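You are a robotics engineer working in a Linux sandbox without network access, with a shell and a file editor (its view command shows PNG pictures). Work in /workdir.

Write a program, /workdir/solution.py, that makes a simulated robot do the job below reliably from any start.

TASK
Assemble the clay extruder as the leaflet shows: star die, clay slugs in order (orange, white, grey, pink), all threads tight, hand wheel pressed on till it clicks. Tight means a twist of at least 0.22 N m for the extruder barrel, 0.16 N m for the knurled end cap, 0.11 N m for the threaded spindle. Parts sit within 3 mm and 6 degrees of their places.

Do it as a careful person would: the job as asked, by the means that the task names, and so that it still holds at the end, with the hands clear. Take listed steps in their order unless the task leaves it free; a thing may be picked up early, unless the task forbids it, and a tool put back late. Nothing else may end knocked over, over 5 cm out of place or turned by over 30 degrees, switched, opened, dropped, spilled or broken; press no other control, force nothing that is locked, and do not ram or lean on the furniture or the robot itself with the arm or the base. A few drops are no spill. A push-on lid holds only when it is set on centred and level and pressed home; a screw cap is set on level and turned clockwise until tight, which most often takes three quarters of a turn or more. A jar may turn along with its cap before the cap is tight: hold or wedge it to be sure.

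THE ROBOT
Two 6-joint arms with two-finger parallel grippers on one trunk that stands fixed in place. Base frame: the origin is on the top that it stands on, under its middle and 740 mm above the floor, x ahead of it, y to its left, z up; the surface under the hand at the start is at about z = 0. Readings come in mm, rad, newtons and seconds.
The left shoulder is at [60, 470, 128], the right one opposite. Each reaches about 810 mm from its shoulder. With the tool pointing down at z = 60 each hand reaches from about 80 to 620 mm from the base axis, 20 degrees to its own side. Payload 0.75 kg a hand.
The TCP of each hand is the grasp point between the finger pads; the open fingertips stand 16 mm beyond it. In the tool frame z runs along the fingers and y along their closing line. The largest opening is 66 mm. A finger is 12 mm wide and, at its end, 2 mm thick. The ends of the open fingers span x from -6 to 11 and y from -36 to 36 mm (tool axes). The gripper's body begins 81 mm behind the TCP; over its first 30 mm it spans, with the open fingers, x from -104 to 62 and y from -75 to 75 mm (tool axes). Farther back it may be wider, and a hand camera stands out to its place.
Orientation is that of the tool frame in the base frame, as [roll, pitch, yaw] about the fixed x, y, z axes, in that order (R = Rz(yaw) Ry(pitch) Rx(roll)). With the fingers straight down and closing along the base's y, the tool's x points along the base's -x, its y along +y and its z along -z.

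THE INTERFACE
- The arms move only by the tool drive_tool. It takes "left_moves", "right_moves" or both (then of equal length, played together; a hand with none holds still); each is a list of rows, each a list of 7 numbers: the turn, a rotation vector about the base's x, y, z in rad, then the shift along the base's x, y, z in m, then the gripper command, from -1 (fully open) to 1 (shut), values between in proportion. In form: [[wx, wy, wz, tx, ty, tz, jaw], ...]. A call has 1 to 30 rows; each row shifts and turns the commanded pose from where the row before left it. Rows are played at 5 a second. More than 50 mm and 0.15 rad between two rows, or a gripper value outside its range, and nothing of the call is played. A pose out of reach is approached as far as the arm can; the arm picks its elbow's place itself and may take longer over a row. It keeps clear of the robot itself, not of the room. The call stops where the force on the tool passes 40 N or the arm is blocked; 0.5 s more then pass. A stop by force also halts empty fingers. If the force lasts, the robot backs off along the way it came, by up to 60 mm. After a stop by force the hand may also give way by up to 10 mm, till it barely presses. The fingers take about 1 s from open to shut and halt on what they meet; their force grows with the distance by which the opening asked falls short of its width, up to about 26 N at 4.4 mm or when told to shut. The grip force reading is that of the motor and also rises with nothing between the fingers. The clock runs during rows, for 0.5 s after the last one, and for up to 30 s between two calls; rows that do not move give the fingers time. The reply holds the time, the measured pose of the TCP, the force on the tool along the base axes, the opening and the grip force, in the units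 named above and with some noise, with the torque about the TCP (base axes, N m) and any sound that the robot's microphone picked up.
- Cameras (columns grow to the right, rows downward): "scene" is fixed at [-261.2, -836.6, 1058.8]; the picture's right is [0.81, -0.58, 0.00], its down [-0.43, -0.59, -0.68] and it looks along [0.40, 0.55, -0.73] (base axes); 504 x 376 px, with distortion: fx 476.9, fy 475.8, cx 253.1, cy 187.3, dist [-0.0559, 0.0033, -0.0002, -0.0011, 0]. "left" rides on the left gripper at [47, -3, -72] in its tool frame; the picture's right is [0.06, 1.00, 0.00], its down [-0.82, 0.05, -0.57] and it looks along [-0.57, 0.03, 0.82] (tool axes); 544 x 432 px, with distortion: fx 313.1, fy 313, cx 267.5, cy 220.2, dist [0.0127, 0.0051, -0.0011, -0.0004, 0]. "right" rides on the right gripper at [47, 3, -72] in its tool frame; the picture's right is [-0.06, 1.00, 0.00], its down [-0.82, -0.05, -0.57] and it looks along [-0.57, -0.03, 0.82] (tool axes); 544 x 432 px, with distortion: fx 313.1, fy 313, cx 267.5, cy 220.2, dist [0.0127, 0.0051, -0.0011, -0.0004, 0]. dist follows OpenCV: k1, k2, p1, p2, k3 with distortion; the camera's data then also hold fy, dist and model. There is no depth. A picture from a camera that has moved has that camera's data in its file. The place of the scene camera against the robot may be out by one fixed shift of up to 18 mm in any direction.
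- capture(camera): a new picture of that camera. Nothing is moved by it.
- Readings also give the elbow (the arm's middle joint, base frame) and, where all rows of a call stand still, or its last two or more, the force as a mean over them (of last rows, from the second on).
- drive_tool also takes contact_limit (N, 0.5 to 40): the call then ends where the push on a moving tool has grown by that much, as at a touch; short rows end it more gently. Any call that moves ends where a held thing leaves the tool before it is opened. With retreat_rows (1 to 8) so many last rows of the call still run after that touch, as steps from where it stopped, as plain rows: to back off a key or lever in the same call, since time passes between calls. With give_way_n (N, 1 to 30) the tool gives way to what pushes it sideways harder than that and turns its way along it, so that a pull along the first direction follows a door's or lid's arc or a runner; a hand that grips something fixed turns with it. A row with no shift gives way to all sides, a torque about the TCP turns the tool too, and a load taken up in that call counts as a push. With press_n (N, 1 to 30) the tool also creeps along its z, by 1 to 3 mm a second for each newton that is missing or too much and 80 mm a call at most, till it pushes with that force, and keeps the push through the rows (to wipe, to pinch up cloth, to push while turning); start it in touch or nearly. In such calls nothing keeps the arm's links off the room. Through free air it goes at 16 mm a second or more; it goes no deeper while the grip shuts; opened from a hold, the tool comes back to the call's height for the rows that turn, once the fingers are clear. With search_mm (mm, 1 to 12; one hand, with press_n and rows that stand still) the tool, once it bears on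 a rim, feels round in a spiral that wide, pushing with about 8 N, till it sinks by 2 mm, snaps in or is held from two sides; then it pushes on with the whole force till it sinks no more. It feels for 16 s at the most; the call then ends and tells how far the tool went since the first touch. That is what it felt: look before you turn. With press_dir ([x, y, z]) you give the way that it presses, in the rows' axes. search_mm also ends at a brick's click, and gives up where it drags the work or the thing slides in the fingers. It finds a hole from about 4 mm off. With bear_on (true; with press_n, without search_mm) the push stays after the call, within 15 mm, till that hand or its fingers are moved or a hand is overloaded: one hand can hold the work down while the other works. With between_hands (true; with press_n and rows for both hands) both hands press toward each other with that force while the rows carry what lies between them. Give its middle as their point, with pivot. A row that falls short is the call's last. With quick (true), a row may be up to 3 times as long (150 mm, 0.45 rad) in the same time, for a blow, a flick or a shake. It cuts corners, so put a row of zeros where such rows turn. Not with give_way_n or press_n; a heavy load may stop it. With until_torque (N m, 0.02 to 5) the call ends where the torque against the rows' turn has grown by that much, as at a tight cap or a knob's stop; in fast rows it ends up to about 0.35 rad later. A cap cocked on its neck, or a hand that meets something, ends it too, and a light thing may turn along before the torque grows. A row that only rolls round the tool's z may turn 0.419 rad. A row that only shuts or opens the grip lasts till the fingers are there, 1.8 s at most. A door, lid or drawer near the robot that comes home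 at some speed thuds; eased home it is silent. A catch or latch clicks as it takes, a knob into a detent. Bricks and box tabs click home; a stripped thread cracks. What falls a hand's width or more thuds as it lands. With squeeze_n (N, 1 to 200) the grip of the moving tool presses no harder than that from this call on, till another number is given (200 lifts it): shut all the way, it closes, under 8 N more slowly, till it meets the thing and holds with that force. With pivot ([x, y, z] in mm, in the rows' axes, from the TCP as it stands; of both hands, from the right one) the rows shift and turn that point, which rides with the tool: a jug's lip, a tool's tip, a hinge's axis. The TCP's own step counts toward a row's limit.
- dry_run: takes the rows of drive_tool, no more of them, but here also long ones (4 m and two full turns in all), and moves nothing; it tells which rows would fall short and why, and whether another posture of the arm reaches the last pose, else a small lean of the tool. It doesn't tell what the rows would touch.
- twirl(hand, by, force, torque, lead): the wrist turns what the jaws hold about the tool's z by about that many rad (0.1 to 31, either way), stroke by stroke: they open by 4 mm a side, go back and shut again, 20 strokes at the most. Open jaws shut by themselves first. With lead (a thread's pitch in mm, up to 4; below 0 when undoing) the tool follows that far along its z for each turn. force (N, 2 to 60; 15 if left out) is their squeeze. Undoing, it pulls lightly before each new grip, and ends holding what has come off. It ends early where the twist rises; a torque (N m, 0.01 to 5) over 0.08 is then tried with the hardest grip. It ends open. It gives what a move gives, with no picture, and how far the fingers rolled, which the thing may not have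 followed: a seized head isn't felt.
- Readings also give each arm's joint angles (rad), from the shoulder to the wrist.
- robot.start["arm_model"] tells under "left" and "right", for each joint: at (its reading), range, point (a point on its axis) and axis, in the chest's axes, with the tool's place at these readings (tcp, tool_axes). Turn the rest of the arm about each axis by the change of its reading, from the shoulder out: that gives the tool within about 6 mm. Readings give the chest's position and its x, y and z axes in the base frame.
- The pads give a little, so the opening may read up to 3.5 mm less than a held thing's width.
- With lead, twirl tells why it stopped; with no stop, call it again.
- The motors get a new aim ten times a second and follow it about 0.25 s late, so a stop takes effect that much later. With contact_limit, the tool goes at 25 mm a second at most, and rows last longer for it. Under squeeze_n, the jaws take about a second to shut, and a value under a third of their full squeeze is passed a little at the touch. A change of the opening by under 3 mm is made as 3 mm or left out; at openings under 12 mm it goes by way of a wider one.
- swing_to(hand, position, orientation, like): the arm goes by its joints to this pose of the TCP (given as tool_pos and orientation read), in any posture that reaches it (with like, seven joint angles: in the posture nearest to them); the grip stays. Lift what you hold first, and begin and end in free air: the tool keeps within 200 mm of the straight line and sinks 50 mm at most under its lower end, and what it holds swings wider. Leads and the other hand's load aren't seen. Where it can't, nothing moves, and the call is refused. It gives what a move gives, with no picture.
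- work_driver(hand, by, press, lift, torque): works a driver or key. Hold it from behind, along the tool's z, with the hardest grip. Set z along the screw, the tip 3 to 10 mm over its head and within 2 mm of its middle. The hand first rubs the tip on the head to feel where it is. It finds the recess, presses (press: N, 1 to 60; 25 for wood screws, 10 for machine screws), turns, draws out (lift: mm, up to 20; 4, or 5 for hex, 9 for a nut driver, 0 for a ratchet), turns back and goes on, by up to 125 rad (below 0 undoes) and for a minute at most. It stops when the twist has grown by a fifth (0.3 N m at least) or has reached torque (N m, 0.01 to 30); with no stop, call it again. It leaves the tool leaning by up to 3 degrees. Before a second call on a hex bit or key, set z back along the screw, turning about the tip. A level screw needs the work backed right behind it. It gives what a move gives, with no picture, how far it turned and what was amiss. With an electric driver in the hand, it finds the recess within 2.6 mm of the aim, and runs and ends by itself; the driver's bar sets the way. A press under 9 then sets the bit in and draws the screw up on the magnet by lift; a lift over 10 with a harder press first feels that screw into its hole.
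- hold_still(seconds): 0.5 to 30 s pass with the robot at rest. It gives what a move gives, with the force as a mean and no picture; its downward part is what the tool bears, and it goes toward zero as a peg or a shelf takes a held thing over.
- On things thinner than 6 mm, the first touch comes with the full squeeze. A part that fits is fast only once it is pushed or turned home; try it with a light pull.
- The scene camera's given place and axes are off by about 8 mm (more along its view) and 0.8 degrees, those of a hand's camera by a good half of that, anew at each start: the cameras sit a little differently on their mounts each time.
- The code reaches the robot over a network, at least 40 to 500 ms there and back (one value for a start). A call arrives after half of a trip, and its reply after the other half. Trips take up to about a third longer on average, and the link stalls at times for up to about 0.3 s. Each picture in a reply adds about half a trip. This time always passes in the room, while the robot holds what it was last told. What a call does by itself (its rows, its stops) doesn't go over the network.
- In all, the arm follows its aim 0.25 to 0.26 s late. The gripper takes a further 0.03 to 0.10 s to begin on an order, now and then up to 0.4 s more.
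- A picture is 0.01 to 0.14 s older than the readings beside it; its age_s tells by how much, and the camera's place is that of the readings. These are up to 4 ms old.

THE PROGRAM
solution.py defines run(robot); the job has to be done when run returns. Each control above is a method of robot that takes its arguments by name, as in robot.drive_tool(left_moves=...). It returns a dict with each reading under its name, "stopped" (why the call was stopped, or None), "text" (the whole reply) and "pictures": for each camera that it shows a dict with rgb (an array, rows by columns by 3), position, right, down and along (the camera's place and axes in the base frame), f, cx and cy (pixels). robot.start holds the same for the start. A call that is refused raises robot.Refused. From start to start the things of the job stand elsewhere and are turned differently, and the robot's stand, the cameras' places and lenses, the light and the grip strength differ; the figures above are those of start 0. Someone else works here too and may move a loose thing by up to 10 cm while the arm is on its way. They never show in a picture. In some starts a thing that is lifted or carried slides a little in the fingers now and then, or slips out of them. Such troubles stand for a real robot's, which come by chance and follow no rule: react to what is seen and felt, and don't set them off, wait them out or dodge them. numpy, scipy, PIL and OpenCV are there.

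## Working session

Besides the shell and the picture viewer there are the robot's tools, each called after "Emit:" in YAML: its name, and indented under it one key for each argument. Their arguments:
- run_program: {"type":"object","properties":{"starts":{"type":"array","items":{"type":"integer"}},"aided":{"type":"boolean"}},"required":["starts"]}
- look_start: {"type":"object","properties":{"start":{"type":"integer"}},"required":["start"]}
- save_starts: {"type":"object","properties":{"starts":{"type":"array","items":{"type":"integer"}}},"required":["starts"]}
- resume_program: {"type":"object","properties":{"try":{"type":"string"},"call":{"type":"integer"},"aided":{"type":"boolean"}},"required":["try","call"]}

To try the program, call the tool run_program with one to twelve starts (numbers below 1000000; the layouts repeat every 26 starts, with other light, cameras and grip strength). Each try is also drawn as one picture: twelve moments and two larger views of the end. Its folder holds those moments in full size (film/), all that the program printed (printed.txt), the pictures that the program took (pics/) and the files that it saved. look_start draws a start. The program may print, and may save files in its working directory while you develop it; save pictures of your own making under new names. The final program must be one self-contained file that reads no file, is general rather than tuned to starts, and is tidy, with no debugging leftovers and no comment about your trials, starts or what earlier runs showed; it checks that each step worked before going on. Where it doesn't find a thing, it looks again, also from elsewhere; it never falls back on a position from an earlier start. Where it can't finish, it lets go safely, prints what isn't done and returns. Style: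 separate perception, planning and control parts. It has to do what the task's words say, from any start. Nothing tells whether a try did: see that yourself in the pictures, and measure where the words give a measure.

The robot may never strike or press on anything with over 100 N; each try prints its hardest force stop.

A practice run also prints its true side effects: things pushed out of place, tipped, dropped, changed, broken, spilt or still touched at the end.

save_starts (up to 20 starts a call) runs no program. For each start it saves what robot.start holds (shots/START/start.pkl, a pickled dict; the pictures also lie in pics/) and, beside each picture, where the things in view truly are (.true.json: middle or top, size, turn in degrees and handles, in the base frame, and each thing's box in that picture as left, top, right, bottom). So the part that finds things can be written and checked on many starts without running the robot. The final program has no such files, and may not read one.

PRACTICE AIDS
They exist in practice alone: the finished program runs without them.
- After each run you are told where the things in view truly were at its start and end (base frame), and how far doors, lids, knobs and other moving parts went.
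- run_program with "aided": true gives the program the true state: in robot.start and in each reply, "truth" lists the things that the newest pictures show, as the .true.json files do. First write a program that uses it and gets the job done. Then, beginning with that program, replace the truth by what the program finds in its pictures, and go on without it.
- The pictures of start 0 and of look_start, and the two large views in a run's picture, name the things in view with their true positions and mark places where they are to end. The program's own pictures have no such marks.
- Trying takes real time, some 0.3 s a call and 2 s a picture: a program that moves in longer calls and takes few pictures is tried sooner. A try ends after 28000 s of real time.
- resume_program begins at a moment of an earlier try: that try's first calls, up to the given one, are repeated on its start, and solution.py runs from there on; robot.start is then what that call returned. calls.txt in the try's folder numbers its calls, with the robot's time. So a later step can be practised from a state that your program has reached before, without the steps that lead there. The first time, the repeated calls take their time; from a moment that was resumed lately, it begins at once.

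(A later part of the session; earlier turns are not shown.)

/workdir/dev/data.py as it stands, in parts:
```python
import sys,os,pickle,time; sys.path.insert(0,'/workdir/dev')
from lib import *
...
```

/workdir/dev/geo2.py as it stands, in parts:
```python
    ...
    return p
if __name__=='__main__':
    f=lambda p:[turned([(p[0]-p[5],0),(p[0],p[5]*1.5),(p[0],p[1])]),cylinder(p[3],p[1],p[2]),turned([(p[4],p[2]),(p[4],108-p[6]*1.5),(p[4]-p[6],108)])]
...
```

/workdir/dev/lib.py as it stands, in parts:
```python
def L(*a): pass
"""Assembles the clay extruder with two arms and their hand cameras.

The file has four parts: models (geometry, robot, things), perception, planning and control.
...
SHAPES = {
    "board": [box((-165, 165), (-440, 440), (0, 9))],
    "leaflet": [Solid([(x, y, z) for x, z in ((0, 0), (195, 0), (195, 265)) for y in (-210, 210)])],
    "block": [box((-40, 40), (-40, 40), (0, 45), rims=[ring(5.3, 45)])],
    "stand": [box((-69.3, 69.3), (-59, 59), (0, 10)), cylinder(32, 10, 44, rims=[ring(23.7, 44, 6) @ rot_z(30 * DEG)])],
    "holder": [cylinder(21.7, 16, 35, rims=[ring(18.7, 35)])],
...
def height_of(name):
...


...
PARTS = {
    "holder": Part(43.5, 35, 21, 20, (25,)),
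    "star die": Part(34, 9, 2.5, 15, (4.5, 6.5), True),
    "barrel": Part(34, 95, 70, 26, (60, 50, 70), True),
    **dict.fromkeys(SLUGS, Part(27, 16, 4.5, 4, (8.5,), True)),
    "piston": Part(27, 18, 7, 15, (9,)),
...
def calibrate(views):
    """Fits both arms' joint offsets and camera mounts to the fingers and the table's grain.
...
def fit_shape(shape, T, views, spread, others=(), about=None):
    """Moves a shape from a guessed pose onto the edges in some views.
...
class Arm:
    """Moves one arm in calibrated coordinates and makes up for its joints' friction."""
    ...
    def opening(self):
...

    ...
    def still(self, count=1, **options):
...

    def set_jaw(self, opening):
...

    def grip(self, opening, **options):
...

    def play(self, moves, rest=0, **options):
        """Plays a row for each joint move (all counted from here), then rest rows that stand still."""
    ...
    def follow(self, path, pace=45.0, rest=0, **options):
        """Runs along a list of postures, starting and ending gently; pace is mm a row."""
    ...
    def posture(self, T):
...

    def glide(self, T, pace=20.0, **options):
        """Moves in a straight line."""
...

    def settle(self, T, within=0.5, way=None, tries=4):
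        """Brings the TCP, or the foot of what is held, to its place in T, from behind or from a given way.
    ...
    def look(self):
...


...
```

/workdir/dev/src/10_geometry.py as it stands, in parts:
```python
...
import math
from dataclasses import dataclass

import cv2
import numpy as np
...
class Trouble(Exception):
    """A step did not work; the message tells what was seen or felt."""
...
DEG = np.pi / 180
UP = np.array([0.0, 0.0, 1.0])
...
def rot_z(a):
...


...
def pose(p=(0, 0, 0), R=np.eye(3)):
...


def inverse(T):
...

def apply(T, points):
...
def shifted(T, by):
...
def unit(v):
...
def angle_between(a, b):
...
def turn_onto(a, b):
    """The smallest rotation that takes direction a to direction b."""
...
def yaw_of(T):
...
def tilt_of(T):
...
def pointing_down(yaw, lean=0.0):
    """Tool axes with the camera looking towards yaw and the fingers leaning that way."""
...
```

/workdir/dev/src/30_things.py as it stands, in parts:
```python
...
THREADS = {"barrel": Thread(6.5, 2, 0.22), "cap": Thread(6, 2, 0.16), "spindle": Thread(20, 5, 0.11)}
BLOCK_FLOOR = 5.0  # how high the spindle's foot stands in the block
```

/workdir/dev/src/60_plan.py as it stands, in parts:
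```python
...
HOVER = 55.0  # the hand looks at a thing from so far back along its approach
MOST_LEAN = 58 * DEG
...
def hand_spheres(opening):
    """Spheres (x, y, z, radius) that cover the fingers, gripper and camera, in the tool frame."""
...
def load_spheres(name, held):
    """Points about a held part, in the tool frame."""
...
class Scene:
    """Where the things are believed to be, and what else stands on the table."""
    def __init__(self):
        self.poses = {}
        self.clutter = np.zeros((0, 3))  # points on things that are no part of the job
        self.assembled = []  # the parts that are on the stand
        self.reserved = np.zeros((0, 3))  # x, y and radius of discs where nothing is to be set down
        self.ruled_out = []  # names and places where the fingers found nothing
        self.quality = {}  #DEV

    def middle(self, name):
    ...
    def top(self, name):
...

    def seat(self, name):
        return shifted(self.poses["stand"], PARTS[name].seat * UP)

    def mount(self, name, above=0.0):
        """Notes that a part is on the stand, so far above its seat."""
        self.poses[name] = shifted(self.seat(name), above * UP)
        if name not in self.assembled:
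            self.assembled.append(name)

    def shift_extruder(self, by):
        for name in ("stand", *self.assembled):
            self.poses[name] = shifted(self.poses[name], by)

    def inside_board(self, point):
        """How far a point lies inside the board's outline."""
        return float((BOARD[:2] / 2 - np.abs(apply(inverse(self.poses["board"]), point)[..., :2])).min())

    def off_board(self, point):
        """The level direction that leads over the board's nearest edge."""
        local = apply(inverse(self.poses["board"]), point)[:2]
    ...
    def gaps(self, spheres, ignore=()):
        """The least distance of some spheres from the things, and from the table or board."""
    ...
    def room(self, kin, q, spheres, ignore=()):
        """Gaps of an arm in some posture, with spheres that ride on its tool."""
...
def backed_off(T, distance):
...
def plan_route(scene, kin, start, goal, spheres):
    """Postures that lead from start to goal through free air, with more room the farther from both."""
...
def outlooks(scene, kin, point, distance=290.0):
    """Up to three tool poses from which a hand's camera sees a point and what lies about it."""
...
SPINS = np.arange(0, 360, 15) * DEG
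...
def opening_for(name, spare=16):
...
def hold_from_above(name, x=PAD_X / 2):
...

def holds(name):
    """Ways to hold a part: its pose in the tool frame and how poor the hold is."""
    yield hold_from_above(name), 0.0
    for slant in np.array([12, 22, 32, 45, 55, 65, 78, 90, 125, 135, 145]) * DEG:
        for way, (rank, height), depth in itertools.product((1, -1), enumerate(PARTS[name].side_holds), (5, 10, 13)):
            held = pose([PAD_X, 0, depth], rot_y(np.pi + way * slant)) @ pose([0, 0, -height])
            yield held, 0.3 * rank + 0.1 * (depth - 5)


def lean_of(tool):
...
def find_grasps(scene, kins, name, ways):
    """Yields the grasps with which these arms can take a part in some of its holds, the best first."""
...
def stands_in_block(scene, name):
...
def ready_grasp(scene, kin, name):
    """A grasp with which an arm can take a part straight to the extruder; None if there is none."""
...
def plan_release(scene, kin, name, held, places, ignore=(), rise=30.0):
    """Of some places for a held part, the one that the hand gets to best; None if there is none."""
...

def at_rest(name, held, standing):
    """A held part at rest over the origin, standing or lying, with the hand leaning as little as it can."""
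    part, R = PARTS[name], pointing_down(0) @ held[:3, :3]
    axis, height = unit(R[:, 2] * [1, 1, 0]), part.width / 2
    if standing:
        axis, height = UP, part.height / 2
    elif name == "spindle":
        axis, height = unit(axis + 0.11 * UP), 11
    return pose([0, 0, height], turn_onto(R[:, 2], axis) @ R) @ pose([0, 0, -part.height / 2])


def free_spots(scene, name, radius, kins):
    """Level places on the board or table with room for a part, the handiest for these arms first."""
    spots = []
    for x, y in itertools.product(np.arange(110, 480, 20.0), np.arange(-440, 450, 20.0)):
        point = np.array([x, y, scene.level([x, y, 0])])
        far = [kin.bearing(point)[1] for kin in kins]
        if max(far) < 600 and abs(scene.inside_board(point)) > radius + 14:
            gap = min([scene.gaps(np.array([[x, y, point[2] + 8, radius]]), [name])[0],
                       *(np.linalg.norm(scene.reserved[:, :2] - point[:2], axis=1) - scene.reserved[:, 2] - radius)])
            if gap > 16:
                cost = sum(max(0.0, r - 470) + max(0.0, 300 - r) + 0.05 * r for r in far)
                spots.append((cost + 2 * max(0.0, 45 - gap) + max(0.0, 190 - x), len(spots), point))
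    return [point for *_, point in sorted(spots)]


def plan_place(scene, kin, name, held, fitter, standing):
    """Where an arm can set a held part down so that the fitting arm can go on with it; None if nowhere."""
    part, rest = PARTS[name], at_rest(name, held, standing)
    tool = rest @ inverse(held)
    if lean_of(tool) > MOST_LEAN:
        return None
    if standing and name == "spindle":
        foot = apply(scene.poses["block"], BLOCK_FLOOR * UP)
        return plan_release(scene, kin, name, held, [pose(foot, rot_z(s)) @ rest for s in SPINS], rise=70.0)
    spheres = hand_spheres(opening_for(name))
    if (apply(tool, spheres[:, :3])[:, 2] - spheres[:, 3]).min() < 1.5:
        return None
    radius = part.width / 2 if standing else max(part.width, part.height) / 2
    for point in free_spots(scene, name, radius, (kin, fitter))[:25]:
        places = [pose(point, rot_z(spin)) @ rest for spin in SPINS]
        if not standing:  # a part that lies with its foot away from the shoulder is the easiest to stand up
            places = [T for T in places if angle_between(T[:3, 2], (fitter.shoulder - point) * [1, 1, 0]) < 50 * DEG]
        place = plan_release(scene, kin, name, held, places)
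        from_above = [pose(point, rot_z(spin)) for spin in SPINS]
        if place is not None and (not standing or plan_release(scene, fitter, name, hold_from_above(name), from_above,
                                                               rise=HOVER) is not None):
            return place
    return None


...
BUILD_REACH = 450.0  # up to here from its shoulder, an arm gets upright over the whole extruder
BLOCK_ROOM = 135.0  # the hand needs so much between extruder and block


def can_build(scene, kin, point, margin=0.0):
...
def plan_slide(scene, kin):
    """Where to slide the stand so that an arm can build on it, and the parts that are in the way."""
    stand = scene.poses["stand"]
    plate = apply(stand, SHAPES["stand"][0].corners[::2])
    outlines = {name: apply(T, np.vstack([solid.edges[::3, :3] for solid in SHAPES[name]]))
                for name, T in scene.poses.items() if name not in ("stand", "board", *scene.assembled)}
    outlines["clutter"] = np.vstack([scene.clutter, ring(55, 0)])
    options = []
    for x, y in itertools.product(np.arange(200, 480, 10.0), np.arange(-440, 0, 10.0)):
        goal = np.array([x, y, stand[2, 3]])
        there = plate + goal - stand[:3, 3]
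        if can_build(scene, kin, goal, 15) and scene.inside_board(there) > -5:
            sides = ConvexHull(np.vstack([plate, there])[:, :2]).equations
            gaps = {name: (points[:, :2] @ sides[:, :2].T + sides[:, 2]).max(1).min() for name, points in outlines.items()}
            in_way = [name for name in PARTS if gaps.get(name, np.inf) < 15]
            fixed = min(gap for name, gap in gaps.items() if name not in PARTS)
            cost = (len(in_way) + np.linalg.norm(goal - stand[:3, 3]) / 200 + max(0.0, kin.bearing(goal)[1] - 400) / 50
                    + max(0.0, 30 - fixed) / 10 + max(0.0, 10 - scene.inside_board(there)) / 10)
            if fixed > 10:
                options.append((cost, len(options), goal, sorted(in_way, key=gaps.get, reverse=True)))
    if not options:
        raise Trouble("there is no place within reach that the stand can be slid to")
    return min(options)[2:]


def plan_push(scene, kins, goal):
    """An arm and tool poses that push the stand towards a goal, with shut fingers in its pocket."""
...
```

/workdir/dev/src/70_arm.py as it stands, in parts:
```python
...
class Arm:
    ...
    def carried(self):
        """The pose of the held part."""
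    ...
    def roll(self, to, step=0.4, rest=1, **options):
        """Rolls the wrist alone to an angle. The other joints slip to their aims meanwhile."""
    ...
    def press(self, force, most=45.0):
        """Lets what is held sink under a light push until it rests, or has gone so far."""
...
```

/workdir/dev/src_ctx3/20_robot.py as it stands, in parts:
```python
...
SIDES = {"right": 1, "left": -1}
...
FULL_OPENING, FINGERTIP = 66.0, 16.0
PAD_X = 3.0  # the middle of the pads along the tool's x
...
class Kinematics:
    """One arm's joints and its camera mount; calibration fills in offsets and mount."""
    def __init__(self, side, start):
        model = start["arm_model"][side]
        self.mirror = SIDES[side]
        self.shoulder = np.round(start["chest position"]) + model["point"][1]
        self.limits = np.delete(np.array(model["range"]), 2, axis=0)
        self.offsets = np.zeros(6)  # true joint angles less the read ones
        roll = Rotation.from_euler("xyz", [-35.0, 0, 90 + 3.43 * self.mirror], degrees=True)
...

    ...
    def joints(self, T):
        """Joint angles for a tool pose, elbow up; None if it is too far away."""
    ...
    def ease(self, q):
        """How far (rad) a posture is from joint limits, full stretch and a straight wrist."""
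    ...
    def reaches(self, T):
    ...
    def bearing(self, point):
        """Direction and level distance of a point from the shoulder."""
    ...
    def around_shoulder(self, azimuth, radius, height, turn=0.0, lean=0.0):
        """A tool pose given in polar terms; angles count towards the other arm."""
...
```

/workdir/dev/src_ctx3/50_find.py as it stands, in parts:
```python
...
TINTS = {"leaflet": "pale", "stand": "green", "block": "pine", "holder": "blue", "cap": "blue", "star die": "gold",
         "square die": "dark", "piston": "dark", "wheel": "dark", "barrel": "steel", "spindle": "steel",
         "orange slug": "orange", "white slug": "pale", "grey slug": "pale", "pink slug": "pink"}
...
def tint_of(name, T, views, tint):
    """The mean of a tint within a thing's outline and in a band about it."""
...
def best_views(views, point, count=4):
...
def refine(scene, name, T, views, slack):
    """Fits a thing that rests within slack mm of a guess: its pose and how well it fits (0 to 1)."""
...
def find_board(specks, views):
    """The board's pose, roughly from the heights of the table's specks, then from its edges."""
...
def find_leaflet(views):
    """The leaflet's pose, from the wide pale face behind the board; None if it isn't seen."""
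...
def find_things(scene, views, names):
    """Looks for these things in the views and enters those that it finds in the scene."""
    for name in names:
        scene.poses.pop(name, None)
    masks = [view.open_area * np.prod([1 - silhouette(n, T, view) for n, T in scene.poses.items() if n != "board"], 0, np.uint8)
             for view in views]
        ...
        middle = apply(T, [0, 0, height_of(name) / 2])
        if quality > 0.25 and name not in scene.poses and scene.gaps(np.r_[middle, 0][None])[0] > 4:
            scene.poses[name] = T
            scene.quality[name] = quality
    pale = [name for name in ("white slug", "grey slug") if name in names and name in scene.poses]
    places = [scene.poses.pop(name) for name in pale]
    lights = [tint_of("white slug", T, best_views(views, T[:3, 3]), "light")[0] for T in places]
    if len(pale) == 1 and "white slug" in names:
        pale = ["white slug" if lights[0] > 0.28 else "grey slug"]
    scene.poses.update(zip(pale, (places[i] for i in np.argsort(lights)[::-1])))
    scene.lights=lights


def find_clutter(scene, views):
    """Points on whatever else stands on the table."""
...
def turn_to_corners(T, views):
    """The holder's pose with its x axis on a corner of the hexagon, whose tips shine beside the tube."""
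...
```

```bash
cd /workdir/dev; python3 - <<'EOF'
s=open('src/60_plan.py').read()
s=s.replace('''        self.assembled = []  # the parts that are on the stand
''','''        self.assembled = {}  # the parts that are on the stand, and how far above their seats
''')
s=s.replace('''    def seat(self, name):
        return shifted(self.poses["stand"], PARTS[name].seat * UP)

    def mount(self, name, above=0.0):
        """Notes that a part is on the stand, so far above its seat."""
        self.poses[name] = shifted(self.seat(name), above * UP)
        if name not in self.assembled:
            self.assembled.append(name)

    def shift_extruder(self, by):
        for name in ("stand", *self.assembled):
            self.poses[name] = shifted(self.poses[name], by)
''','''    def seat(self, name):
        return shifted(self.poses["stand"], PARTS[name].seat * UP)

    def mount(self, name, above=0.0):
        """Notes that a part is on the stand, so far above its seat."""
        self.assembled[name] = above
        self.poses[name] = shifted(self.seat(name), above * UP)

    def move(self, name, T):
        """Notes a thing's new pose; the whole extruder goes with any of its parts."""
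        if name in self.assembled:
            name, T = "stand", shifted(self.poses["stand"], (T - self.poses[name])[:3, 3] * [1, 1, 0])
        self.poses[name] = T
        for part, above in self.assembled.items():
            self.mount(part, above)

    def loose(self):
        return [name for name in TINTS if name != "leaflet" and name not in self.assembled]
''')
i=s.index('def at_rest'); j=s.index('def free_spots')
s=s[:i]+'''def at_rest(name, held, attitude):
    """A held part "standing", "lying" or "as held" on the ground at the origin, with the hand as upright as can be."""
    R = pointing_down(0) @ held[:3, :3]
    lying = unit(R[:, 2] * [1, 1, 0]) + 0.11 * UP * (name == "spindle")
    axis = {"standing": UP, "lying": lying, "as held": R[:, 2]}[attitude]
    T = pose(R=turn_onto(R[:, 2], axis) @ R) @ pose([0, 0, -height_of(name) / 2])
    lowest = min(apply(T, solid.corners)[:, 2].min() for solid in SHAPES[name])
    return shifted(T, -min(lowest, T[2, 3]) * UP)


'''+s[j:]
i=s.index('def plan_place'); j=s.index('# ====',i)
s=s[:i]+'''def plan_place(scene, kin, name, held, fitter, attitude):
    """Where an arm can set a held part down so that the fitting arm can go on with it; None if nowhere."""
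    part, rest = PARTS[name], at_rest(name, held, attitude)
    tool, spheres = rest @ inverse(held), hand_spheres(opening_for(name))
    drop = max(0.0, 1.6 - (apply(tool, spheres[:, :3])[:, 2] - spheres[:, 3]).min())
    if lean_of(tool) > MOST_LEAN or (drop > 2.5 and attitude != "as held"):
        return None
    if attitude == "standing" and name == "spindle":
        foot = apply(scene.poses["block"], BLOCK_FLOOR * UP)
        return plan_release(scene, kin, name, held, [pose(foot, rot_z(s)) @ rest for s in SPINS], rise=70.0)
    radius = part.width / 2 if attitude == "standing" else max(part.width, part.height) / 2
    for point in free_spots(scene, name, radius, (kin, fitter))[:25]:
        places = [pose(point + drop * UP, rot_z(spin)) @ rest for spin in SPINS]
        if attitude == "lying":  # a part that lies with its foot away from the shoulder is the easiest to stand up
            places = [T for T in places if angle_between(T[:3, 2], (fitter.shoulder - point) * [1, 1, 0]) < 50 * DEG]
        place = plan_release(scene, kin, name, held, places)
        stood = [pose(point, rot_z(spin)) for spin in SPINS]
        if place is not None and (attitude != "standing" or
                                  plan_release(scene, fitter, name, hold_from_above(name), stood, rise=HOVER) is not None):
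            return place
    return None


def plan_relay(scene, kins, fitter, name):
    """A grasp by which a part can be stood up for the fitting arm, or else be laid down for it."""
    for attitude in ("standing", "lying"):
        ways = [way for way in holds(name) if lean_of(at_rest(name, way[0], attitude) @ inverse(way[0])) < MOST_LEAN]
        tried = set()
        for grasp in find_grasps(scene, kins, name, ways):
            key = grasp.kin.mirror, grasp.held.tobytes()
            if key not in tried:
                tried.add(key)
                if plan_place(scene, grasp.kin, name, grasp.held, fitter, attitude) is not None:
                    return grasp
    raise Trouble(f"no hand can take the {name} where it lies")


def plan_side_look(scene, kin, tool, spheres):
    """A tool pose above and beside this one, from where the camera sees past what is held."""
    for rise, aside in ((25, 45), (25, -45), (45, 45), (45, -45)):
        T = shifted(tool, rise * UP + tool[:3, :3] @ [-5, aside, 0])
        if kin.ease(kin.joints(T)) > -0.05 and min(scene.room(kin, kin.joints(T), spheres)) > 10:
            return T
    raise Trouble("there is no room to look at where the part goes")


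def plan_peek(kin, point, yaw):
    """A tool pose whose camera looks straight down into an opening."""
    R = pointing_down(yaw, -20 * DEG)
    return pose(point + 95 * UP - R @ kin.mount[:3, 3], R)


'''+s[j:]
s=s.replace("np.arange(-440, 0, 10.0)):\n        goal = np.array([x, y, stand[2, 3]])","np.arange(-440, 450, 10.0)):\n        goal = np.array([x, y, stand[2, 3]])")
open('src/60_plan.py','w').write(s)

s=open('src/50_find.py').read()
s=s.replace('''        if quality > 0.25 and name not in scene.poses and scene.gaps(np.r_[middle, 0][None])[0] > 4:
            scene.poses[name] = T
            scene.quality[name] = quality
    pale = [name for name in ("white slug", "grey slug") if name in names and name in scene.poses]
    places = [scene.poses.pop(name) for name in pale]
    lights = [tint_of("white slug", T, best_views(views, T[:3, 3]), "light")[0] for T in places]
    if len(pale) == 1 and "white slug" in names:
        pale = ["white slug" if lights[0] > 0.28 else "grey slug"]
    scene.poses.update(zip(pale, (places[i] for i in np.argsort(lights)[::-1])))
    scene.lights=lights
''','''        ruled_out = any(n == name and np.linalg.norm(middle - place) < 10 for n, place in scene.ruled_out)
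        if quality > 0.25 and name not in scene.poses and not ruled_out and scene.gaps(np.r_[middle, 0][None])[0] > 4:
            scene.poses[name] = T
            scene.quality[name] = quality  #DEV
    pale = ["white slug", "grey slug"]
    if set(pale) <= set(names):
        places = [scene.poses.pop(name) for name in pale if name in scene.poses]
        lights = [tint_of("white slug", T, best_views(views, T[:3, 3]), "light")[0] for T in places]
        if len(places) == 1 and lights[0] < 0.28:
            pale.reverse()
        scene.poses.update(zip(pale, (places[i] for i in np.argsort(lights)[::-1])))
        scene.lights=lights  #DEV
''')
s+='''

def fit_mounted(scene, name, view, spread, others=()):
    """Fits the stand, the block or a part of the extruder about its known pose."""
    others = [*others, *((SHAPES[n], scene.poses[n]) for n in ("stand", *scene.assembled) if n != name)]
    return fit_shape(SHAPES[name], scene.poses[name], [view], spread, others)


def fit_held(name, held, view):
    """A held part's pose in the tool frame and how well it fits; it may have slid since it was last seen."""
    pads = view.tool @ pose([PAD_X, 0, 8])
    near, far = (fit_shape(SHAPES[name], view.tool @ held, [view], spread, about=pads)
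                 for spread in ((2, 0.5, 1, 2, 2, 2), (4, 0.5, 5, 2, 10, 2)))
    L('    fits %.2f %.2f' % (near[1], far[1]), P(inverse(view.tool) @ far[0]))  #DEV
    T, support = far if far[1] > near[1] + 0.08 else near
    return inverse(view.tool) @ T, support
'''
open('src/50_find.py','w').write(s)
EOF
cat > src/80_job.py <<'EOF'


# ======================================================================================
# Control: finding, taking and setting down
# ======================================================================================

# Where each hand looks at the table from: azimuth, radius, height, turn and lean.
SURVEY = [(0, 300, 250, 30, -15), (20, 300, 250, -30, -15), (20, 360, 250, 60, -30), (40, 420, 250, 60, -15),
          (40, 470, 250, 60, 0), (70, 300, 250, 30, -15), (70, 240, 250, 0, -15), (60, 360, 250, -60, -30)]


class Handling:
    """Both arms at work among the things on the table."""

    def __init__(self, robot):
        self.robot = robot  #DEV
        self.arms = {side: Arm(robot, side) for side in SIDES}
        self.fitter = self.arms["right"]
        self.scene = Scene()
        self.surveys = 0
        self.just_found = None  # a thing that was looked for from close by and not touched since

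    @property
    def kins(self):
        return [arm.kin for arm in self.arms.values()]

    def arm_of(self, kin):
        return next(arm for arm in self.arms.values() if arm.kin is kin)

    @staticmethod
    def spheres(arm):
        hand = hand_spheres(max(arm.opening, (1 - arm.jaw) * FULL_OPENING / 2))
        return np.vstack([hand, load_spheres(arm.load, arm.held)]) if arm.load else hand

    def route(self, arm, T, rest):
        arm.follow(plan_route(self.scene, arm.kin, arm.joints, arm.posture(T), self.spheres(arm)), rest=rest)

    def park(self, arm):
        T = arm.kin.around_shoulder(-5 * DEG, 260, 270)
        if np.linalg.norm(arm.tool[:3, 3] - T[:3, 3]) > 40:
            self.route(arm, T, 0)

    def travel(self, arm, T, rest=2):
        """Takes a hand through free air to a pose, with the other one out of the way."""
        for other in self.arms.values():
            if other is not arm:
                self.park(other)
        self.route(arm, T, rest)

    def views_from(self, arm, poses):
        arm.set_jaw(FULL_OPENING)
        views = []
        for T in poses:
            if arm.kin.reaches(T) and min(self.scene.room(arm.kin, arm.posture(T), self.spheres(arm))) > 15:
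                self.travel(arm, T)
                views.append(arm.look())
        return views

    def survey(self):
        """Pictures of the whole table, from other places each time."""
        swing = (0, 10, -10)[self.surveys % 3]
        self.surveys += 1
        return [view for arm in self.arms.values() for view in self.views_from(arm, [
            arm.kin.around_shoulder((azimuth + swing) * DEG, radius, height, (turn - 2 * swing) * DEG, lean * DEG)
            for azimuth, radius, height, turn, lean in SURVEY])]

    def get_bearings(self):
        """Calibrates the arms and finds all the things."""
        scene = self.scene = Scene()
        for arm in self.arms.values():
            arm.kin.forget_calibration()
        views = self.survey()
        keep_views(self, views, 'survey')  #DEV
        scene.poses["board"] = find_board(calibrate(views), views)
        leaflet = find_leaflet(views)
        if leaflet is not None:
            scene.poses["leaflet"] = leaflet
        self.look_for(scene.loose(), views)
        self.fitter = min(self.arms.values(), key=lambda arm: arm.kin.bearing(scene.middle("block"))[1])

    def look_for(self, names, views):
        """Finds things in some views; for those that are missing it looks over the table again."""
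        scene = self.scene
        for last in (False, False, True):
            find_things(scene, views, names)
            report(self, names)  #DEV
            if len(views) > 5:
                scene.clutter = find_clutter(scene, views)
            names = [name for name in names if name not in scene.poses and name != "square die"]
            if not names:
                return
            if not last:
                views = self.survey()
                keep_views(self, views, 'again')  #DEV
        raise Trouble(f"the {' and the '.join(names)} cannot be seen")

    def look_near(self, name):
        """Looks for a thing about the place where it was last seen."""
        point = self.scene.middle(name)
        arm = min(self.arms.values(), key=lambda a: a.kin.bearing(point)[1])
        views = self.views_from(arm, list(outlooks(self.scene, arm.kin, point)))
        keep_views(self, views, 'near')  #DEV
        self.look_for([name], views)
        self.just_found = name

    def close_look(self, arm, name, T):
        """A thing's pose as the hand sees it from just before it; None if it was elsewhere and had to be found anew."""
        view = arm.look()
        seen, quality = refine(self.scene, name, T, [view], 4)
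        L('hover', name, arm.side, P(arm.tool), 'seen', P(seen), 'moved', (seen - T)[:3, 3], 'q %.2f' % quality, tr(self, name))  #DEV
        show(view, [(SHAPES[name], seen)], 'hover_' + name)  #DEV
        trusted, self.just_found = self.just_found == name, None
        if quality > 0.25:
            return seen
        if trusted:
            return T
        self.look_near(name)
        return None

    def pick(self, name, grasp):
        """Takes a part and lifts it clear; False if it does not lie as the grasp was planned."""
        arm, scene, part = self.arm_of(grasp.kin), self.scene, PARTS[name]
        arm.set_jaw(grasp.opening)
        self.travel(arm, backed_off(grasp.tool, HOVER))
        planned = grasp.tool @ grasp.held
        T = self.close_look(arm, name, planned)
        if T is None:
            return False
        scene.poses[name] = T = pose(T[:3, 3], turn_onto(planned[:3, 2], T[:3, 2]) @ planned[:3, :3])
        tool = T @ inverse(grasp.held)
        if np.linalg.norm((tool - grasp.tool)[:3, 3]) > 7 or angle_between(tool[:3, 2], grasp.tool[:3, 2]) > 8 * DEG:
            return False
        arm.glide(backed_off(tool, 12))
        arm.settle(tool, within=1.0)
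        held = inverse(arm.tool) @ T
        arm.grip(0, squeeze_n=part.squeeze)
        L('  gripped', arm.opening, arm.reply[arm.side + '_grasp_force'], 'held', P(held), tr(self, name))  #DEV
        if abs(arm.opening + 0.8 - part.width) > 3:
            if arm.opening < 5:
                scene.ruled_out.append((name, scene.middle(name)))
            raise Trouble(f"the fingers closed to {arm.opening:.0f} mm, which is not the width of the {name}")
        lift = 75 if stands_in_block(scene, name) else 45
        arm.load, arm.held = name, held
        del scene.poses[name]
        arm.glide(shifted(arm.tool, lift * UP), rest=1)
        view = self.check_hold(arm)
        if name == "holder":
            arm.held = inverse(view.tool) @ turn_to_corners(view.tool @ arm.held, [view])
            L('  hex yaw %.1f' % (np.degrees(yaw_of(arm.carried)) % 60), tr(self, name))  #DEV
        return True

    @staticmethod
    def check_hold(arm):
        """Measures how the part sits in the fingers, and returns the view."""
        view = arm.look()
        arm.held, support = fit_held(arm.load, arm.held, view)
        L('  in hand', P(arm.held), arm.held[:3, 2], '%.2f' % support, 'opening', arm.opening, 'at', P(arm.carried), tr(arm, arm.load))  #DEV
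        show(view, [(SHAPES[arm.load], view.tool @ arm.held)], 'held_' + arm.load)  #DEV
        return view

    def release(self, arm, back=35):
        name, arm.load = arm.load, None
        self.scene.poses[name] = arm.tool @ arm.held
        arm.grip(opening_for(name))
        if back:
            arm.glide(backed_off(arm.tool, back))

    def aim(self, arm, base, turns):
        """Looks at a base from beside it: the pose, in one of some turns, that stands the held part on it."""
        scene, name = self.scene, arm.load
        place = plan_release(scene, arm.kin, name, arm.held, [pose(scene.top(base), R) for R in turns], [base])
        if place is None:
            raise Trouble(f"the hand cannot bring the {name} to the {base}")
        self.travel(arm, plan_side_look(scene, arm.kin, place @ inverse(arm.held), self.spheres(arm)))
        view = self.check_hold(arm)
        load = [(SHAPES[name], view.tool @ arm.held)]
        T, support = fit_mounted(scene, base, view, (3, 3, 1, 0, 0, 2 * (base not in PARTS)), load)
        L('  aim', base, P(T), 'moved', (T - scene.poses[base])[:3, 3], '%.2f' % support, tr(self, base))  #DEV
        show(view, load + [(SHAPES[base], T)], 'aim_' + name)  #DEV
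        if support < 0.2:
            raise Trouble(f"the {base} is not where it was")
        scene.move(base, T)
        return pose(apply(T, height_of(base) * UP), place[:3, :3])

    def lower(self, arm, place, height):
        """Brings the held part to some height over a place, with a last look at its hold on the way."""
        arm.glide(shifted(place, 12 * UP) @ inverse(arm.held), rest=1)
        self.check_hold(arm)
        arm.settle(shifted(place, height * UP) @ inverse(arm.held), way=UP)
        L('  lowered', rd(arm))  #DEV

    def set_down(self, arm):
        """Puts the held part where the fitting arm can go on with it, standing if that can be done."""
        scene, name = self.scene, arm.load
        for attitude in ("standing", "lying", "as held"):
            place = plan_place(scene, arm.kin, name, arm.held, self.fitter.kin, attitude)
            if place is not None:
                break
        else:
            raise Trouble(f"there is no free place to set the {name} down")
        L('set down', name, attitude, P(place), P(place @ inverse(arm.held)))  #DEV
        if name == "spindle" and attitude == "standing":
            self.lower(arm, self.aim(arm, "block", [place[:3, :3]]), 3)
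            arm.press(3)
            L('  pressed', P(arm.carried), rd(arm))  #DEV
            if arm.carried[2, 3] > place[2, 3] + 8:
                raise Trouble("the spindle does not go into the block")
            place = pose([*scene.poses["block"][:2, 3], place[2, 3]], place[:3, :3])
        else:
            self.travel(arm, shifted(place, 30 * UP) @ inverse(arm.held))
            self.check_hold(arm)
            arm.glide(shifted(place, 10 * UP) @ inverse(arm.held))
            arm.settle(shifted(place, 0.7 * UP) @ inverse(arm.held), within=2.0, way=UP)
            place = shifted(place, (arm.carried - place)[:3, 3] * [1, 1, 0])
        self.release(arm)
        scene.poses[name] = place

    def relay(self, name):
        """Moves a part to a better place."""
        grasp = plan_relay(self.scene, self.kins, self.fitter.kin, name)
        L('relay', name, 'tool', P(grasp.tool), 'held', P(grasp.held), grasp.opening)  #DEV
        if self.pick(name, grasp):
            self.set_down(self.arm_of(grasp.kin))

    def fetch(self, name):
        """Gets a part into the fitting hand, held squarely from above."""
        for _ in range(8):
            grasp = ready_grasp(self.scene, self.fitter.kin, name)
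            if grasp is None:
                self.relay(name)
            elif self.pick(name, grasp):
                if held_squarely(name, self.fitter.held):
                    return
                self.set_down(self.fitter)
        raise Trouble(f"the {name} could not be taken squarely")

    def let_go(self):
        """Sets down what is held and takes the hands clear."""
        for arm in self.arms.values():
            if not arm.load:
                arm.grip(max(arm.opening + 16, 30) if arm.opening > 5 else 0)
            if min(self.scene.room(arm.kin, arm.joints, self.spheres(arm))) < 15:
                arm.glide(shifted(arm.tool, 55 * UP), rest=1)
            if arm.load:
                self.check_hold(arm)
                self.set_down(arm)
            self.park(arm)
EOF
cat > src/90_assembly.py <<'EOF'


# ======================================================================================
# Control: the steps of the leaflet
# ======================================================================================

STROKE = 2.5  # the wrist rolls from minus this to this for each stroke on a thread
TRIES = 4


class Assembly(Handling):
    def place_stand(self):
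        """Slides the stand to where the fitting arm gets upright over it, after clearing its way."""
        scene = self.scene
        for _ in range(16):
            start = scene.poses["stand"][:3, 3]
            if can_build(scene, self.fitter.kin, start):
                scene.reserved = np.array([[*start[:2], 95]])
                return
            goal, in_way = plan_slide(scene, self.fitter.kin)
            L('slide', start, goal, in_way)  #DEV
            scene.reserved = np.c_[np.linspace(start, goal, 8)[:, :2], np.full(8, 95)]
            if in_way:
                self.relay(in_way[0])
            else:
                self.push_stand(goal)
        raise Trouble("the stand could not be brought within reach")

    def push_stand(self, goal):
        scene = self.scene
        kin, tool, way = plan_push(scene, self.kins, goal)
        arm = self.arm_of(kin)
        arm.set_jaw(0)
        self.travel(arm, shifted(tool, HOVER * UP))
        seen = self.close_look(arm, "stand", scene.poses["stand"])
        if seen is None:
            return
        tool = shifted(tool, (seen - scene.poses["stand"])[:3, 3])
        scene.move("stand", seen)
        arm.glide(shifted(tool, 22 * UP))
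        arm.settle(shifted(tool, 12 * UP), within=2.0)
        arm.glide(tool)
        end, sent, start = shifted(tool, way + POCKET_PLAY * unit(way)), 0.0, arm.tool[:3, 3]
        for _ in range(int(np.linalg.norm(way) / 30) + 5):
            left = (end - arm.tool)[:3, 3] @ unit(way)
            if left < 4:
                break
            sent += min(left, 30)
            arm.glide(shifted(end, -max(0.0, left - 30) * unit(way)), pace=8.0)
            L('  push', left, rd(arm), np.degrees(arm.tool[:2, 2]))  #DEV
        gone = (arm.tool[:3, 3] - start) @ unit(way)
        arm.glide(shifted(pose(arm.tool[:3, 3], tool[:3, :3]), -(sent - gone) * unit(way)), pace=8.0)
        L('  eased', rd(arm), np.degrees(arm.tool[:2, 2]))  #DEV
        scene.move("stand", shifted(seen, max(0.0, gone - POCKET_PLAY) * unit(way)))
        arm.glide(shifted(pose(arm.tool[:3, 3], tool[:3, :3]), 50 * UP))
        self.look_near("stand")
        self.just_found = None

    def offer(self, name, height):
        """Fetches a part and holds it at some height over the top of its base."""
        arm, base = self.fitter, PARTS[name].base
        self.fetch(name)
        spins = yaw_of(self.scene.poses["stand"]) + (30 + 60 * np.arange(6)) * DEG if name == "holder" else SPINS
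        place = self.aim(arm, base, [rot_z(spin) for spin in spins])
        if not held_squarely(name, arm.held):
            raise Trouble(f"the {name} has slid in the fingers")
        self.lower(arm, place, height)

    def height_over_seat(self, name):
        return self.fitter.carried[2, 3] - self.scene.seat(name)[2, 3]

    def gauge(self, name):
        """Measures in a picture how far a part of the extruder stands above its seat."""
        scene, view = self.scene, self.fitter.look()
        T, support = fit_mounted(scene, name, view, (1.5, 1.5, 2.5, 0, 0, 0))
        L('  gauge', name, (T - scene.seat(name))[:3, 3], 'was %.1f' % scene.assembled[name], '%.2f' % support, tr(self, name))  #DEV
        show(view, [(SHAPES[name], T)], 'gauge_' + name)  #DEV
        if support > 0.2:
            scene.mount(name, T[2, 3] - scene.seat(name)[2, 3])
        return scene.assembled[name]

    def seat_holder(self):
        """Lowers the holder's hexagon into the stand, turning it on the rim until it drops."""
        arm = self.fitter
        self.offer("holder", 2)
        arm.press(4)
        for _ in range(32):
            L('  holder', self.height_over_seat('holder'), rd(arm))  #DEV
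            if self.height_over_seat("holder") < 13:
                break
            arm.turn(0.039, 0.02, rest=2, press_n=4)
        else:
            raise Trouble("the holder does not go into the stand")
        self.release(arm, 40)
        self.scene.mount("holder")
        arm.still(2)
        if self.gauge("holder") > 2.5:
            raise Trouble("the holder has stuck above its seat")
        self.scene.mount("holder")

    def drop_in(self, name):
        """Lets the die, a slug or the piston slide down into its tube."""
        arm, scene, part = self.fitter, self.scene, PARTS[name]
        self.offer(name, 2 - min(part.tips + (name == "star die") * 0.5, 4.5))
        self.release(arm, 25)
        scene.mount(name)
        arm.glide(plan_peek(arm.kin, scene.top(part.base), yaw_of(arm.tool) + np.pi), rest=2)
        view = arm.look()
        L('  dropped', name, tr(self, name))  #DEV
        show(view, [(SHAPES[name], scene.poses[name])], 'peek_' + name)  #DEV

    def start_thread(self, name):
        """Sets a threaded part on the start of its thread."""
        arm, thread = self.fitter, THREADS[name]
        self.offer(name, 2)
        arm.press(4)
        L('  rests', self.height_over_seat(name), rd(arm))  #DEV
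        if self.height_over_seat(name) > thread.travel + 2.2:
            raise Trouble(f"the {name} does not reach its thread")
        above = thread.travel
        if name == "spindle":  # it would tip before its thread has caught
            above -= (STROKE - arm.joints[5]) * thread.pitch / (2 * np.pi)
            arm.turn(STROKE - arm.joints[5], 0.14)
        self.release(arm, 0)
        self.scene.mount(name, above)

    def take_thread(self, name):
        """Winds the open hand back and closes it on the extruder's axis; tells how far the part has yet to go."""
        arm, scene = self.fitter, self.scene
        arm.grip(opening_for(name))
        arm.roll(-STROKE)
        above = self.gauge(name)
        axes = turn_onto(arm.tool[:3, 2], -UP) @ arm.tool[:3, :3]
        arm.settle(pose(shifted(scene.poses[name], (FINGERTIP + PARTS[name].tips) * UP)[:3, 3], axes), within=0.8)
        arm.grip(0, squeeze_n=15)
        return above

    def tighten(self, name, friction):
        """Twists a seated part with the hardest grip; tells the twist that it took."""
        arm, twists = self.fitter, []
        arm.grip(0, squeeze_n=200)
        while len(twists) < 24 and sum(t > THREADS[name].tight + 0.1 for t in twists) < 2:
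            arm.roll(arm.joints[5] + (0.006 if twists and twists[-1] > THREADS[name].tight else 0.016))
            twists.append(arm.twist - friction)
        L('  twists', np.array(twists), 'friction', friction, tr(self, name))  #DEV
        return sorted(twists)[-2]

    def screw_in(self, name):
        """Turns a threaded part down stroke by stroke until it is seated and tight."""
        arm, scene, thread = self.fitter, self.scene, THREADS[name]
        if name not in scene.assembled:
            self.start_thread(name)
        else:
            over = shifted(scene.poses[name], 45 * UP)
            arm.set_jaw(opening_for(name))
            self.travel(arm, pose(over[:3, 3], rot_z(arm.kin.bearing(over[:3, 3])[0] + np.pi)) @ inverse(hold_from_above(name, 0)))
            arm.glide(shifted(arm.tool, -45 * UP))
        frictions, stiff = [], False
        for _ in range(12):
            above = self.take_thread(name)
            if stiff and above > 2.5:
                raise Trouble(f"the {name} jams {above:.0f} mm above its seat")
            if stiff and self.tighten(name, np.median(frictions or 0.07)) > 1.05 * thread.tight:
                break
            start = arm.joints[5]
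            stiff = arm.roll(STROKE, 0.3, until_torque=0.09)
            L('  stroke', arm.joints[5] - start, stiff, rd(arm))  #DEV
            scene.mount(name, max(0.0, above - (arm.joints[5] - start) * thread.pitch / (2 * np.pi)))
            frictions += [] if stiff else [arm.twist]
        else:
            raise Trouble(f"the {name} does not get tight")
        scene.mount(name)
        arm.grip(opening_for(name))
        arm.glide(backed_off(arm.tool, 45))

    def press_level(self, force):
        """Presses straight down and takes out the lean that the load gives the hand."""
        arm = self.fitter
        level = pose(arm.tool[:3, 3], turn_onto(arm.tool[:3, 2], -UP) @ arm.tool[:3, :3])
        arm.play(np.linspace(0, arm.posture(level) - arm.joints, 3)[1:], 5, press_n=force, press_dir=[0, 0, -1])
        L('  press', force, self.height_over_seat('wheel'), rd(arm), arm.reply.get('heard'))  #DEV

    def snap_on_wheel(self):
        arm = self.fitter
        self.offer("wheel", 2)
        arm.press(3)
        if self.height_over_seat("wheel") > 6:
            raise Trouble("the wheel does not go over the spindle's end")
        for force in range(9, 31, 3):
            self.press_level(force)
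            clicked = any(word in str(arm.reply.get("heard")) for word in ("snap", "click"))
            if clicked:
                break
        for easing in (*range(force - 5, 2, -5), 1):
            self.press_level(easing)
        if not clicked:
            raise Trouble("the wheel did not click")
        self.release(arm, 45)
        self.scene.mount("wheel")
        arm.still(2)
        self.gauge("wheel")

    def steps(self):
        """What is to be done, in order: the words for it and the means."""
        yield "find the parts", self.get_bearings
        yield "bring the stand within reach", self.place_stand
        yield "seat the die holder", self.seat_holder
        for name in list(PARTS)[1:-1]:
            if name in THREADS:
                yield f"screw the {name} tight", partial(self.screw_in, name)
            else:
                yield f"put the {name} in", partial(self.drop_in, name)
        yield "press the hand wheel on", self.snap_on_wheel

    def recover(self):
        """Frees the hands and looks where the loose things are now."""
        self.let_go()
        if "board" in self.scene.poses:
            views = self.survey()
            keep_views(self, views, 'recover')  #DEV
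            self.look_for(self.scene.loose(), views)

    def attempt(self, words, step, failures):
        """Does a step, and tries it again after trouble; tells whether it was done."""
        for number in range(TRIES):
            try:
                if number:
                    self.recover()
                step()
                return True
            except failures as trouble:
                print(f"Trouble with '{words}': {trouble}")
                L('TROUBLE', words, trouble, traceback.format_exc() if not isinstance(trouble, Trouble) else '')  #DEV
        return False


def run(robot):
    robot = Spy(robot)  #DEV
    job, failures = Assembly(robot), (Trouble, robot.Refused)
    job = dev_job(job)  #DEV
    steps = list(job.steps())
    steps = steps[job.done:]  #DEV
    while steps and job.attempt(*steps[0], failures):
        dev_done(job, steps[0][0])  #DEV
        del steps[0]
    try:
        job.let_go()
    except failures as trouble:
        print(f"The hands could not be taken clear: {trouble}")
    dev_end(job)  #DEV
    print("Not done: " + "; ".join(words for words, _ in steps) if steps else "The extruder is assembled.")
EOF
python3 - <<'EOF'
s=open('/workdir/dev/src/10_geometry.py').read()
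s=s.replace('from dataclasses import dataclass\n','from dataclasses import dataclass\nfrom functools import partial\n')
open('/workdir/dev/src/10_geometry.py','w').write(s)
s=open('/workdir/dev/src/20_robot.py').read()
s=s.replace('''        self.offsets = np.zeros(6)  # true''','''        self.forget_calibration()

    def forget_calibration(self):
        self.offsets = np.zeros(6)  # true''')
open('/workdir/dev/src/20_robot.py','w').write(s)
s=open('/workdir/dev/src/60_plan.py').read()
s=s.replace('''def holds(name):''','''def held_squarely(name, held):
    miss = np.abs(held - hold_from_above(name))[:3, 3]
    return angle_between(held[:3, 2], -UP) < 5 * DEG and miss[0] < 4.5 and miss[2] < 3


def holds(name):''')
s=s.replace('''BLOCK_ROOM = 135.0  # the hand needs so much between extruder and block
''','''BLOCK_ROOM = 135.0  # the hand needs so much between extruder and block
POCKET_PLAY = 12.0  # shut fingers go so far in the stand's pocket before they push
''')
open('/workdir/dev/src/60_plan.py','w').write(s)
s=open('/workdir/dev/src/50_find.py').read()
s=s.replace('''    for name in names:
        scene.poses.pop(name, None)
    masks =''','''    if "stand" in names and scene.assembled:
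        bare = Scene()
        bare.poses["board"] = scene.poses["board"]
        find_things(bare, views, ["stand"])
        scene.move("stand", bare.poses.get("stand", scene.poses["stand"]))
        names = [name for name in names if name != "stand"]
    for name in names:
        scene.poses.pop(name, None)
    masks =''')
open('/workdir/dev/src/50_find.py','w').write(s)
EOF
cat > harness.py <<'EOF'
import pickle, os, sys, time, traceback
np.set_printoptions(precision=2,suppress=True,linewidth=250)
_LOG=open('log.txt','a')
RESUME=None; STOP=None
def L(*a): print(*a,file=_LOG,flush=True)
SHORT={'cast extruder stand':'stand','six-sided die holder':'holder','orange clay slug':'orange slug','white clay slug':'white slug','grey clay slug':'grey slug','pink clay slug':'pink slug','extruder piston':'piston','extruder barrel':'barrel','knurled end cap':'cap','threaded spindle':'spindle','hand wheel':'wheel','extruder ware board':'board','spindle block':'block','clay extruder leaflet':'leaflet'}
class Spy:
    def __init__(s,robot,n=0):
        s.r=robot; s.n=n; s.start=robot.start; s.Refused=robot.Refused; s.truth={}; s.note(robot.start); s.raw=open('raw.txt','a')
    def note(s,rep):
        t=rep.get('truth') or []
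        for th in (t if isinstance(t,list) else t['things']):
            n=SHORT.get(th['name'],th['name']); old=s.truth.get(n); th['call']=s.n; s.truth[n]=th
            job=s.__dict__.get('job')
            if old and job and n in job.scene.poses and n not in job.scene.assembled and np.linalg.norm(np.array(old['centre'])-th['centre'])>4 and np.linalg.norm(job.scene.middle(n)-th['centre'])>14:
                L('  TRUTH MOVED',n,old['centre'],old['tilt'],'->',th['centre'],th['tilt'],'calls',old['call'],s.n)
    def __getattr__(s,k):
        if k.startswith('__'): raise AttributeError(k)
        f=getattr(s.r,k)
        def g(**kw):
            rep=f(**kw); s.n+=1; s.note(rep); s.last=rep
            opts={a:b for a,b in kw.items() if not a.endswith('_moves')}
            print('#',s.n,k,opts,[(a,len(b)) for a,b in kw.items() if a.endswith('_moves')],file=s.raw); print(rep.get('text'),file=s.raw,flush=True)
            if rep.get('stopped') and 'torque grew' not in rep['stopped']: L('  #%d'%s.n,k,opts,'STOPPED',rep['stopped'])
            if rep.get('heard'): L('  #%d'%s.n,'HEARD',rep['heard'])
            return rep
        return g
def save(job,label):
    d=dict(job.__dict__); d['robot']=None; d['fitter']=job.fitter.side; d['scene']=job.scene.__dict__
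    d['arms']={s:a.__dict__|{'kin':a.kin.__dict__,'robot':None,'reply':{k:v for k,v in a.reply.items() if k!='pictures'}} for s,a in job.arms.items()}
    pickle.dump((job.robot.n,d,job.robot.truth),open(label+'.ck','wb'))
    L('CHECKPOINT',label,'call',job.robot.n,'t',job.fitter.reply.get('time_s'),'cpu %.0f'%time.process_time(),time.strftime('%X'))
def restore(robot,path):
    n,d,truth=pickle.load(open('/workdir/runs/'+path+'.ck','rb')); robot.n=n; robot.truth=truth
    def mk(c,dd): o=c.__new__(c); o.__dict__.update(dd); return o
    job=mk(Assembly,d); job.robot=robot; job.scene=mk(Scene,d['scene'])
    job.arms={s:mk(Arm,a) for s,a in d['arms'].items()}; job.fitter=job.arms[d['fitter']]
    for a in job.arms.values(): a.kin=mk(Kinematics,a.kin); a.robot=robot
    return job
def dev_job(job):
    job.done=0
    if RESUME: job=restore(job.robot,RESUME)
    job.robot.job=job
    return job
class Enough(BaseException): pass
def dev_done(job,words):
    job.done+=1; save(job,'s%02d'%job.done); L('DONE',words)
    if STOP and job.done>=STOP: job.attempt=lambda *a: False
def dev_end(job):
    L('END',{n:(t['centre'],t['tilt']) for n,t in job.robot.truth.items() if n in PARTS},'t',job.fitter.reply.get('time_s'))
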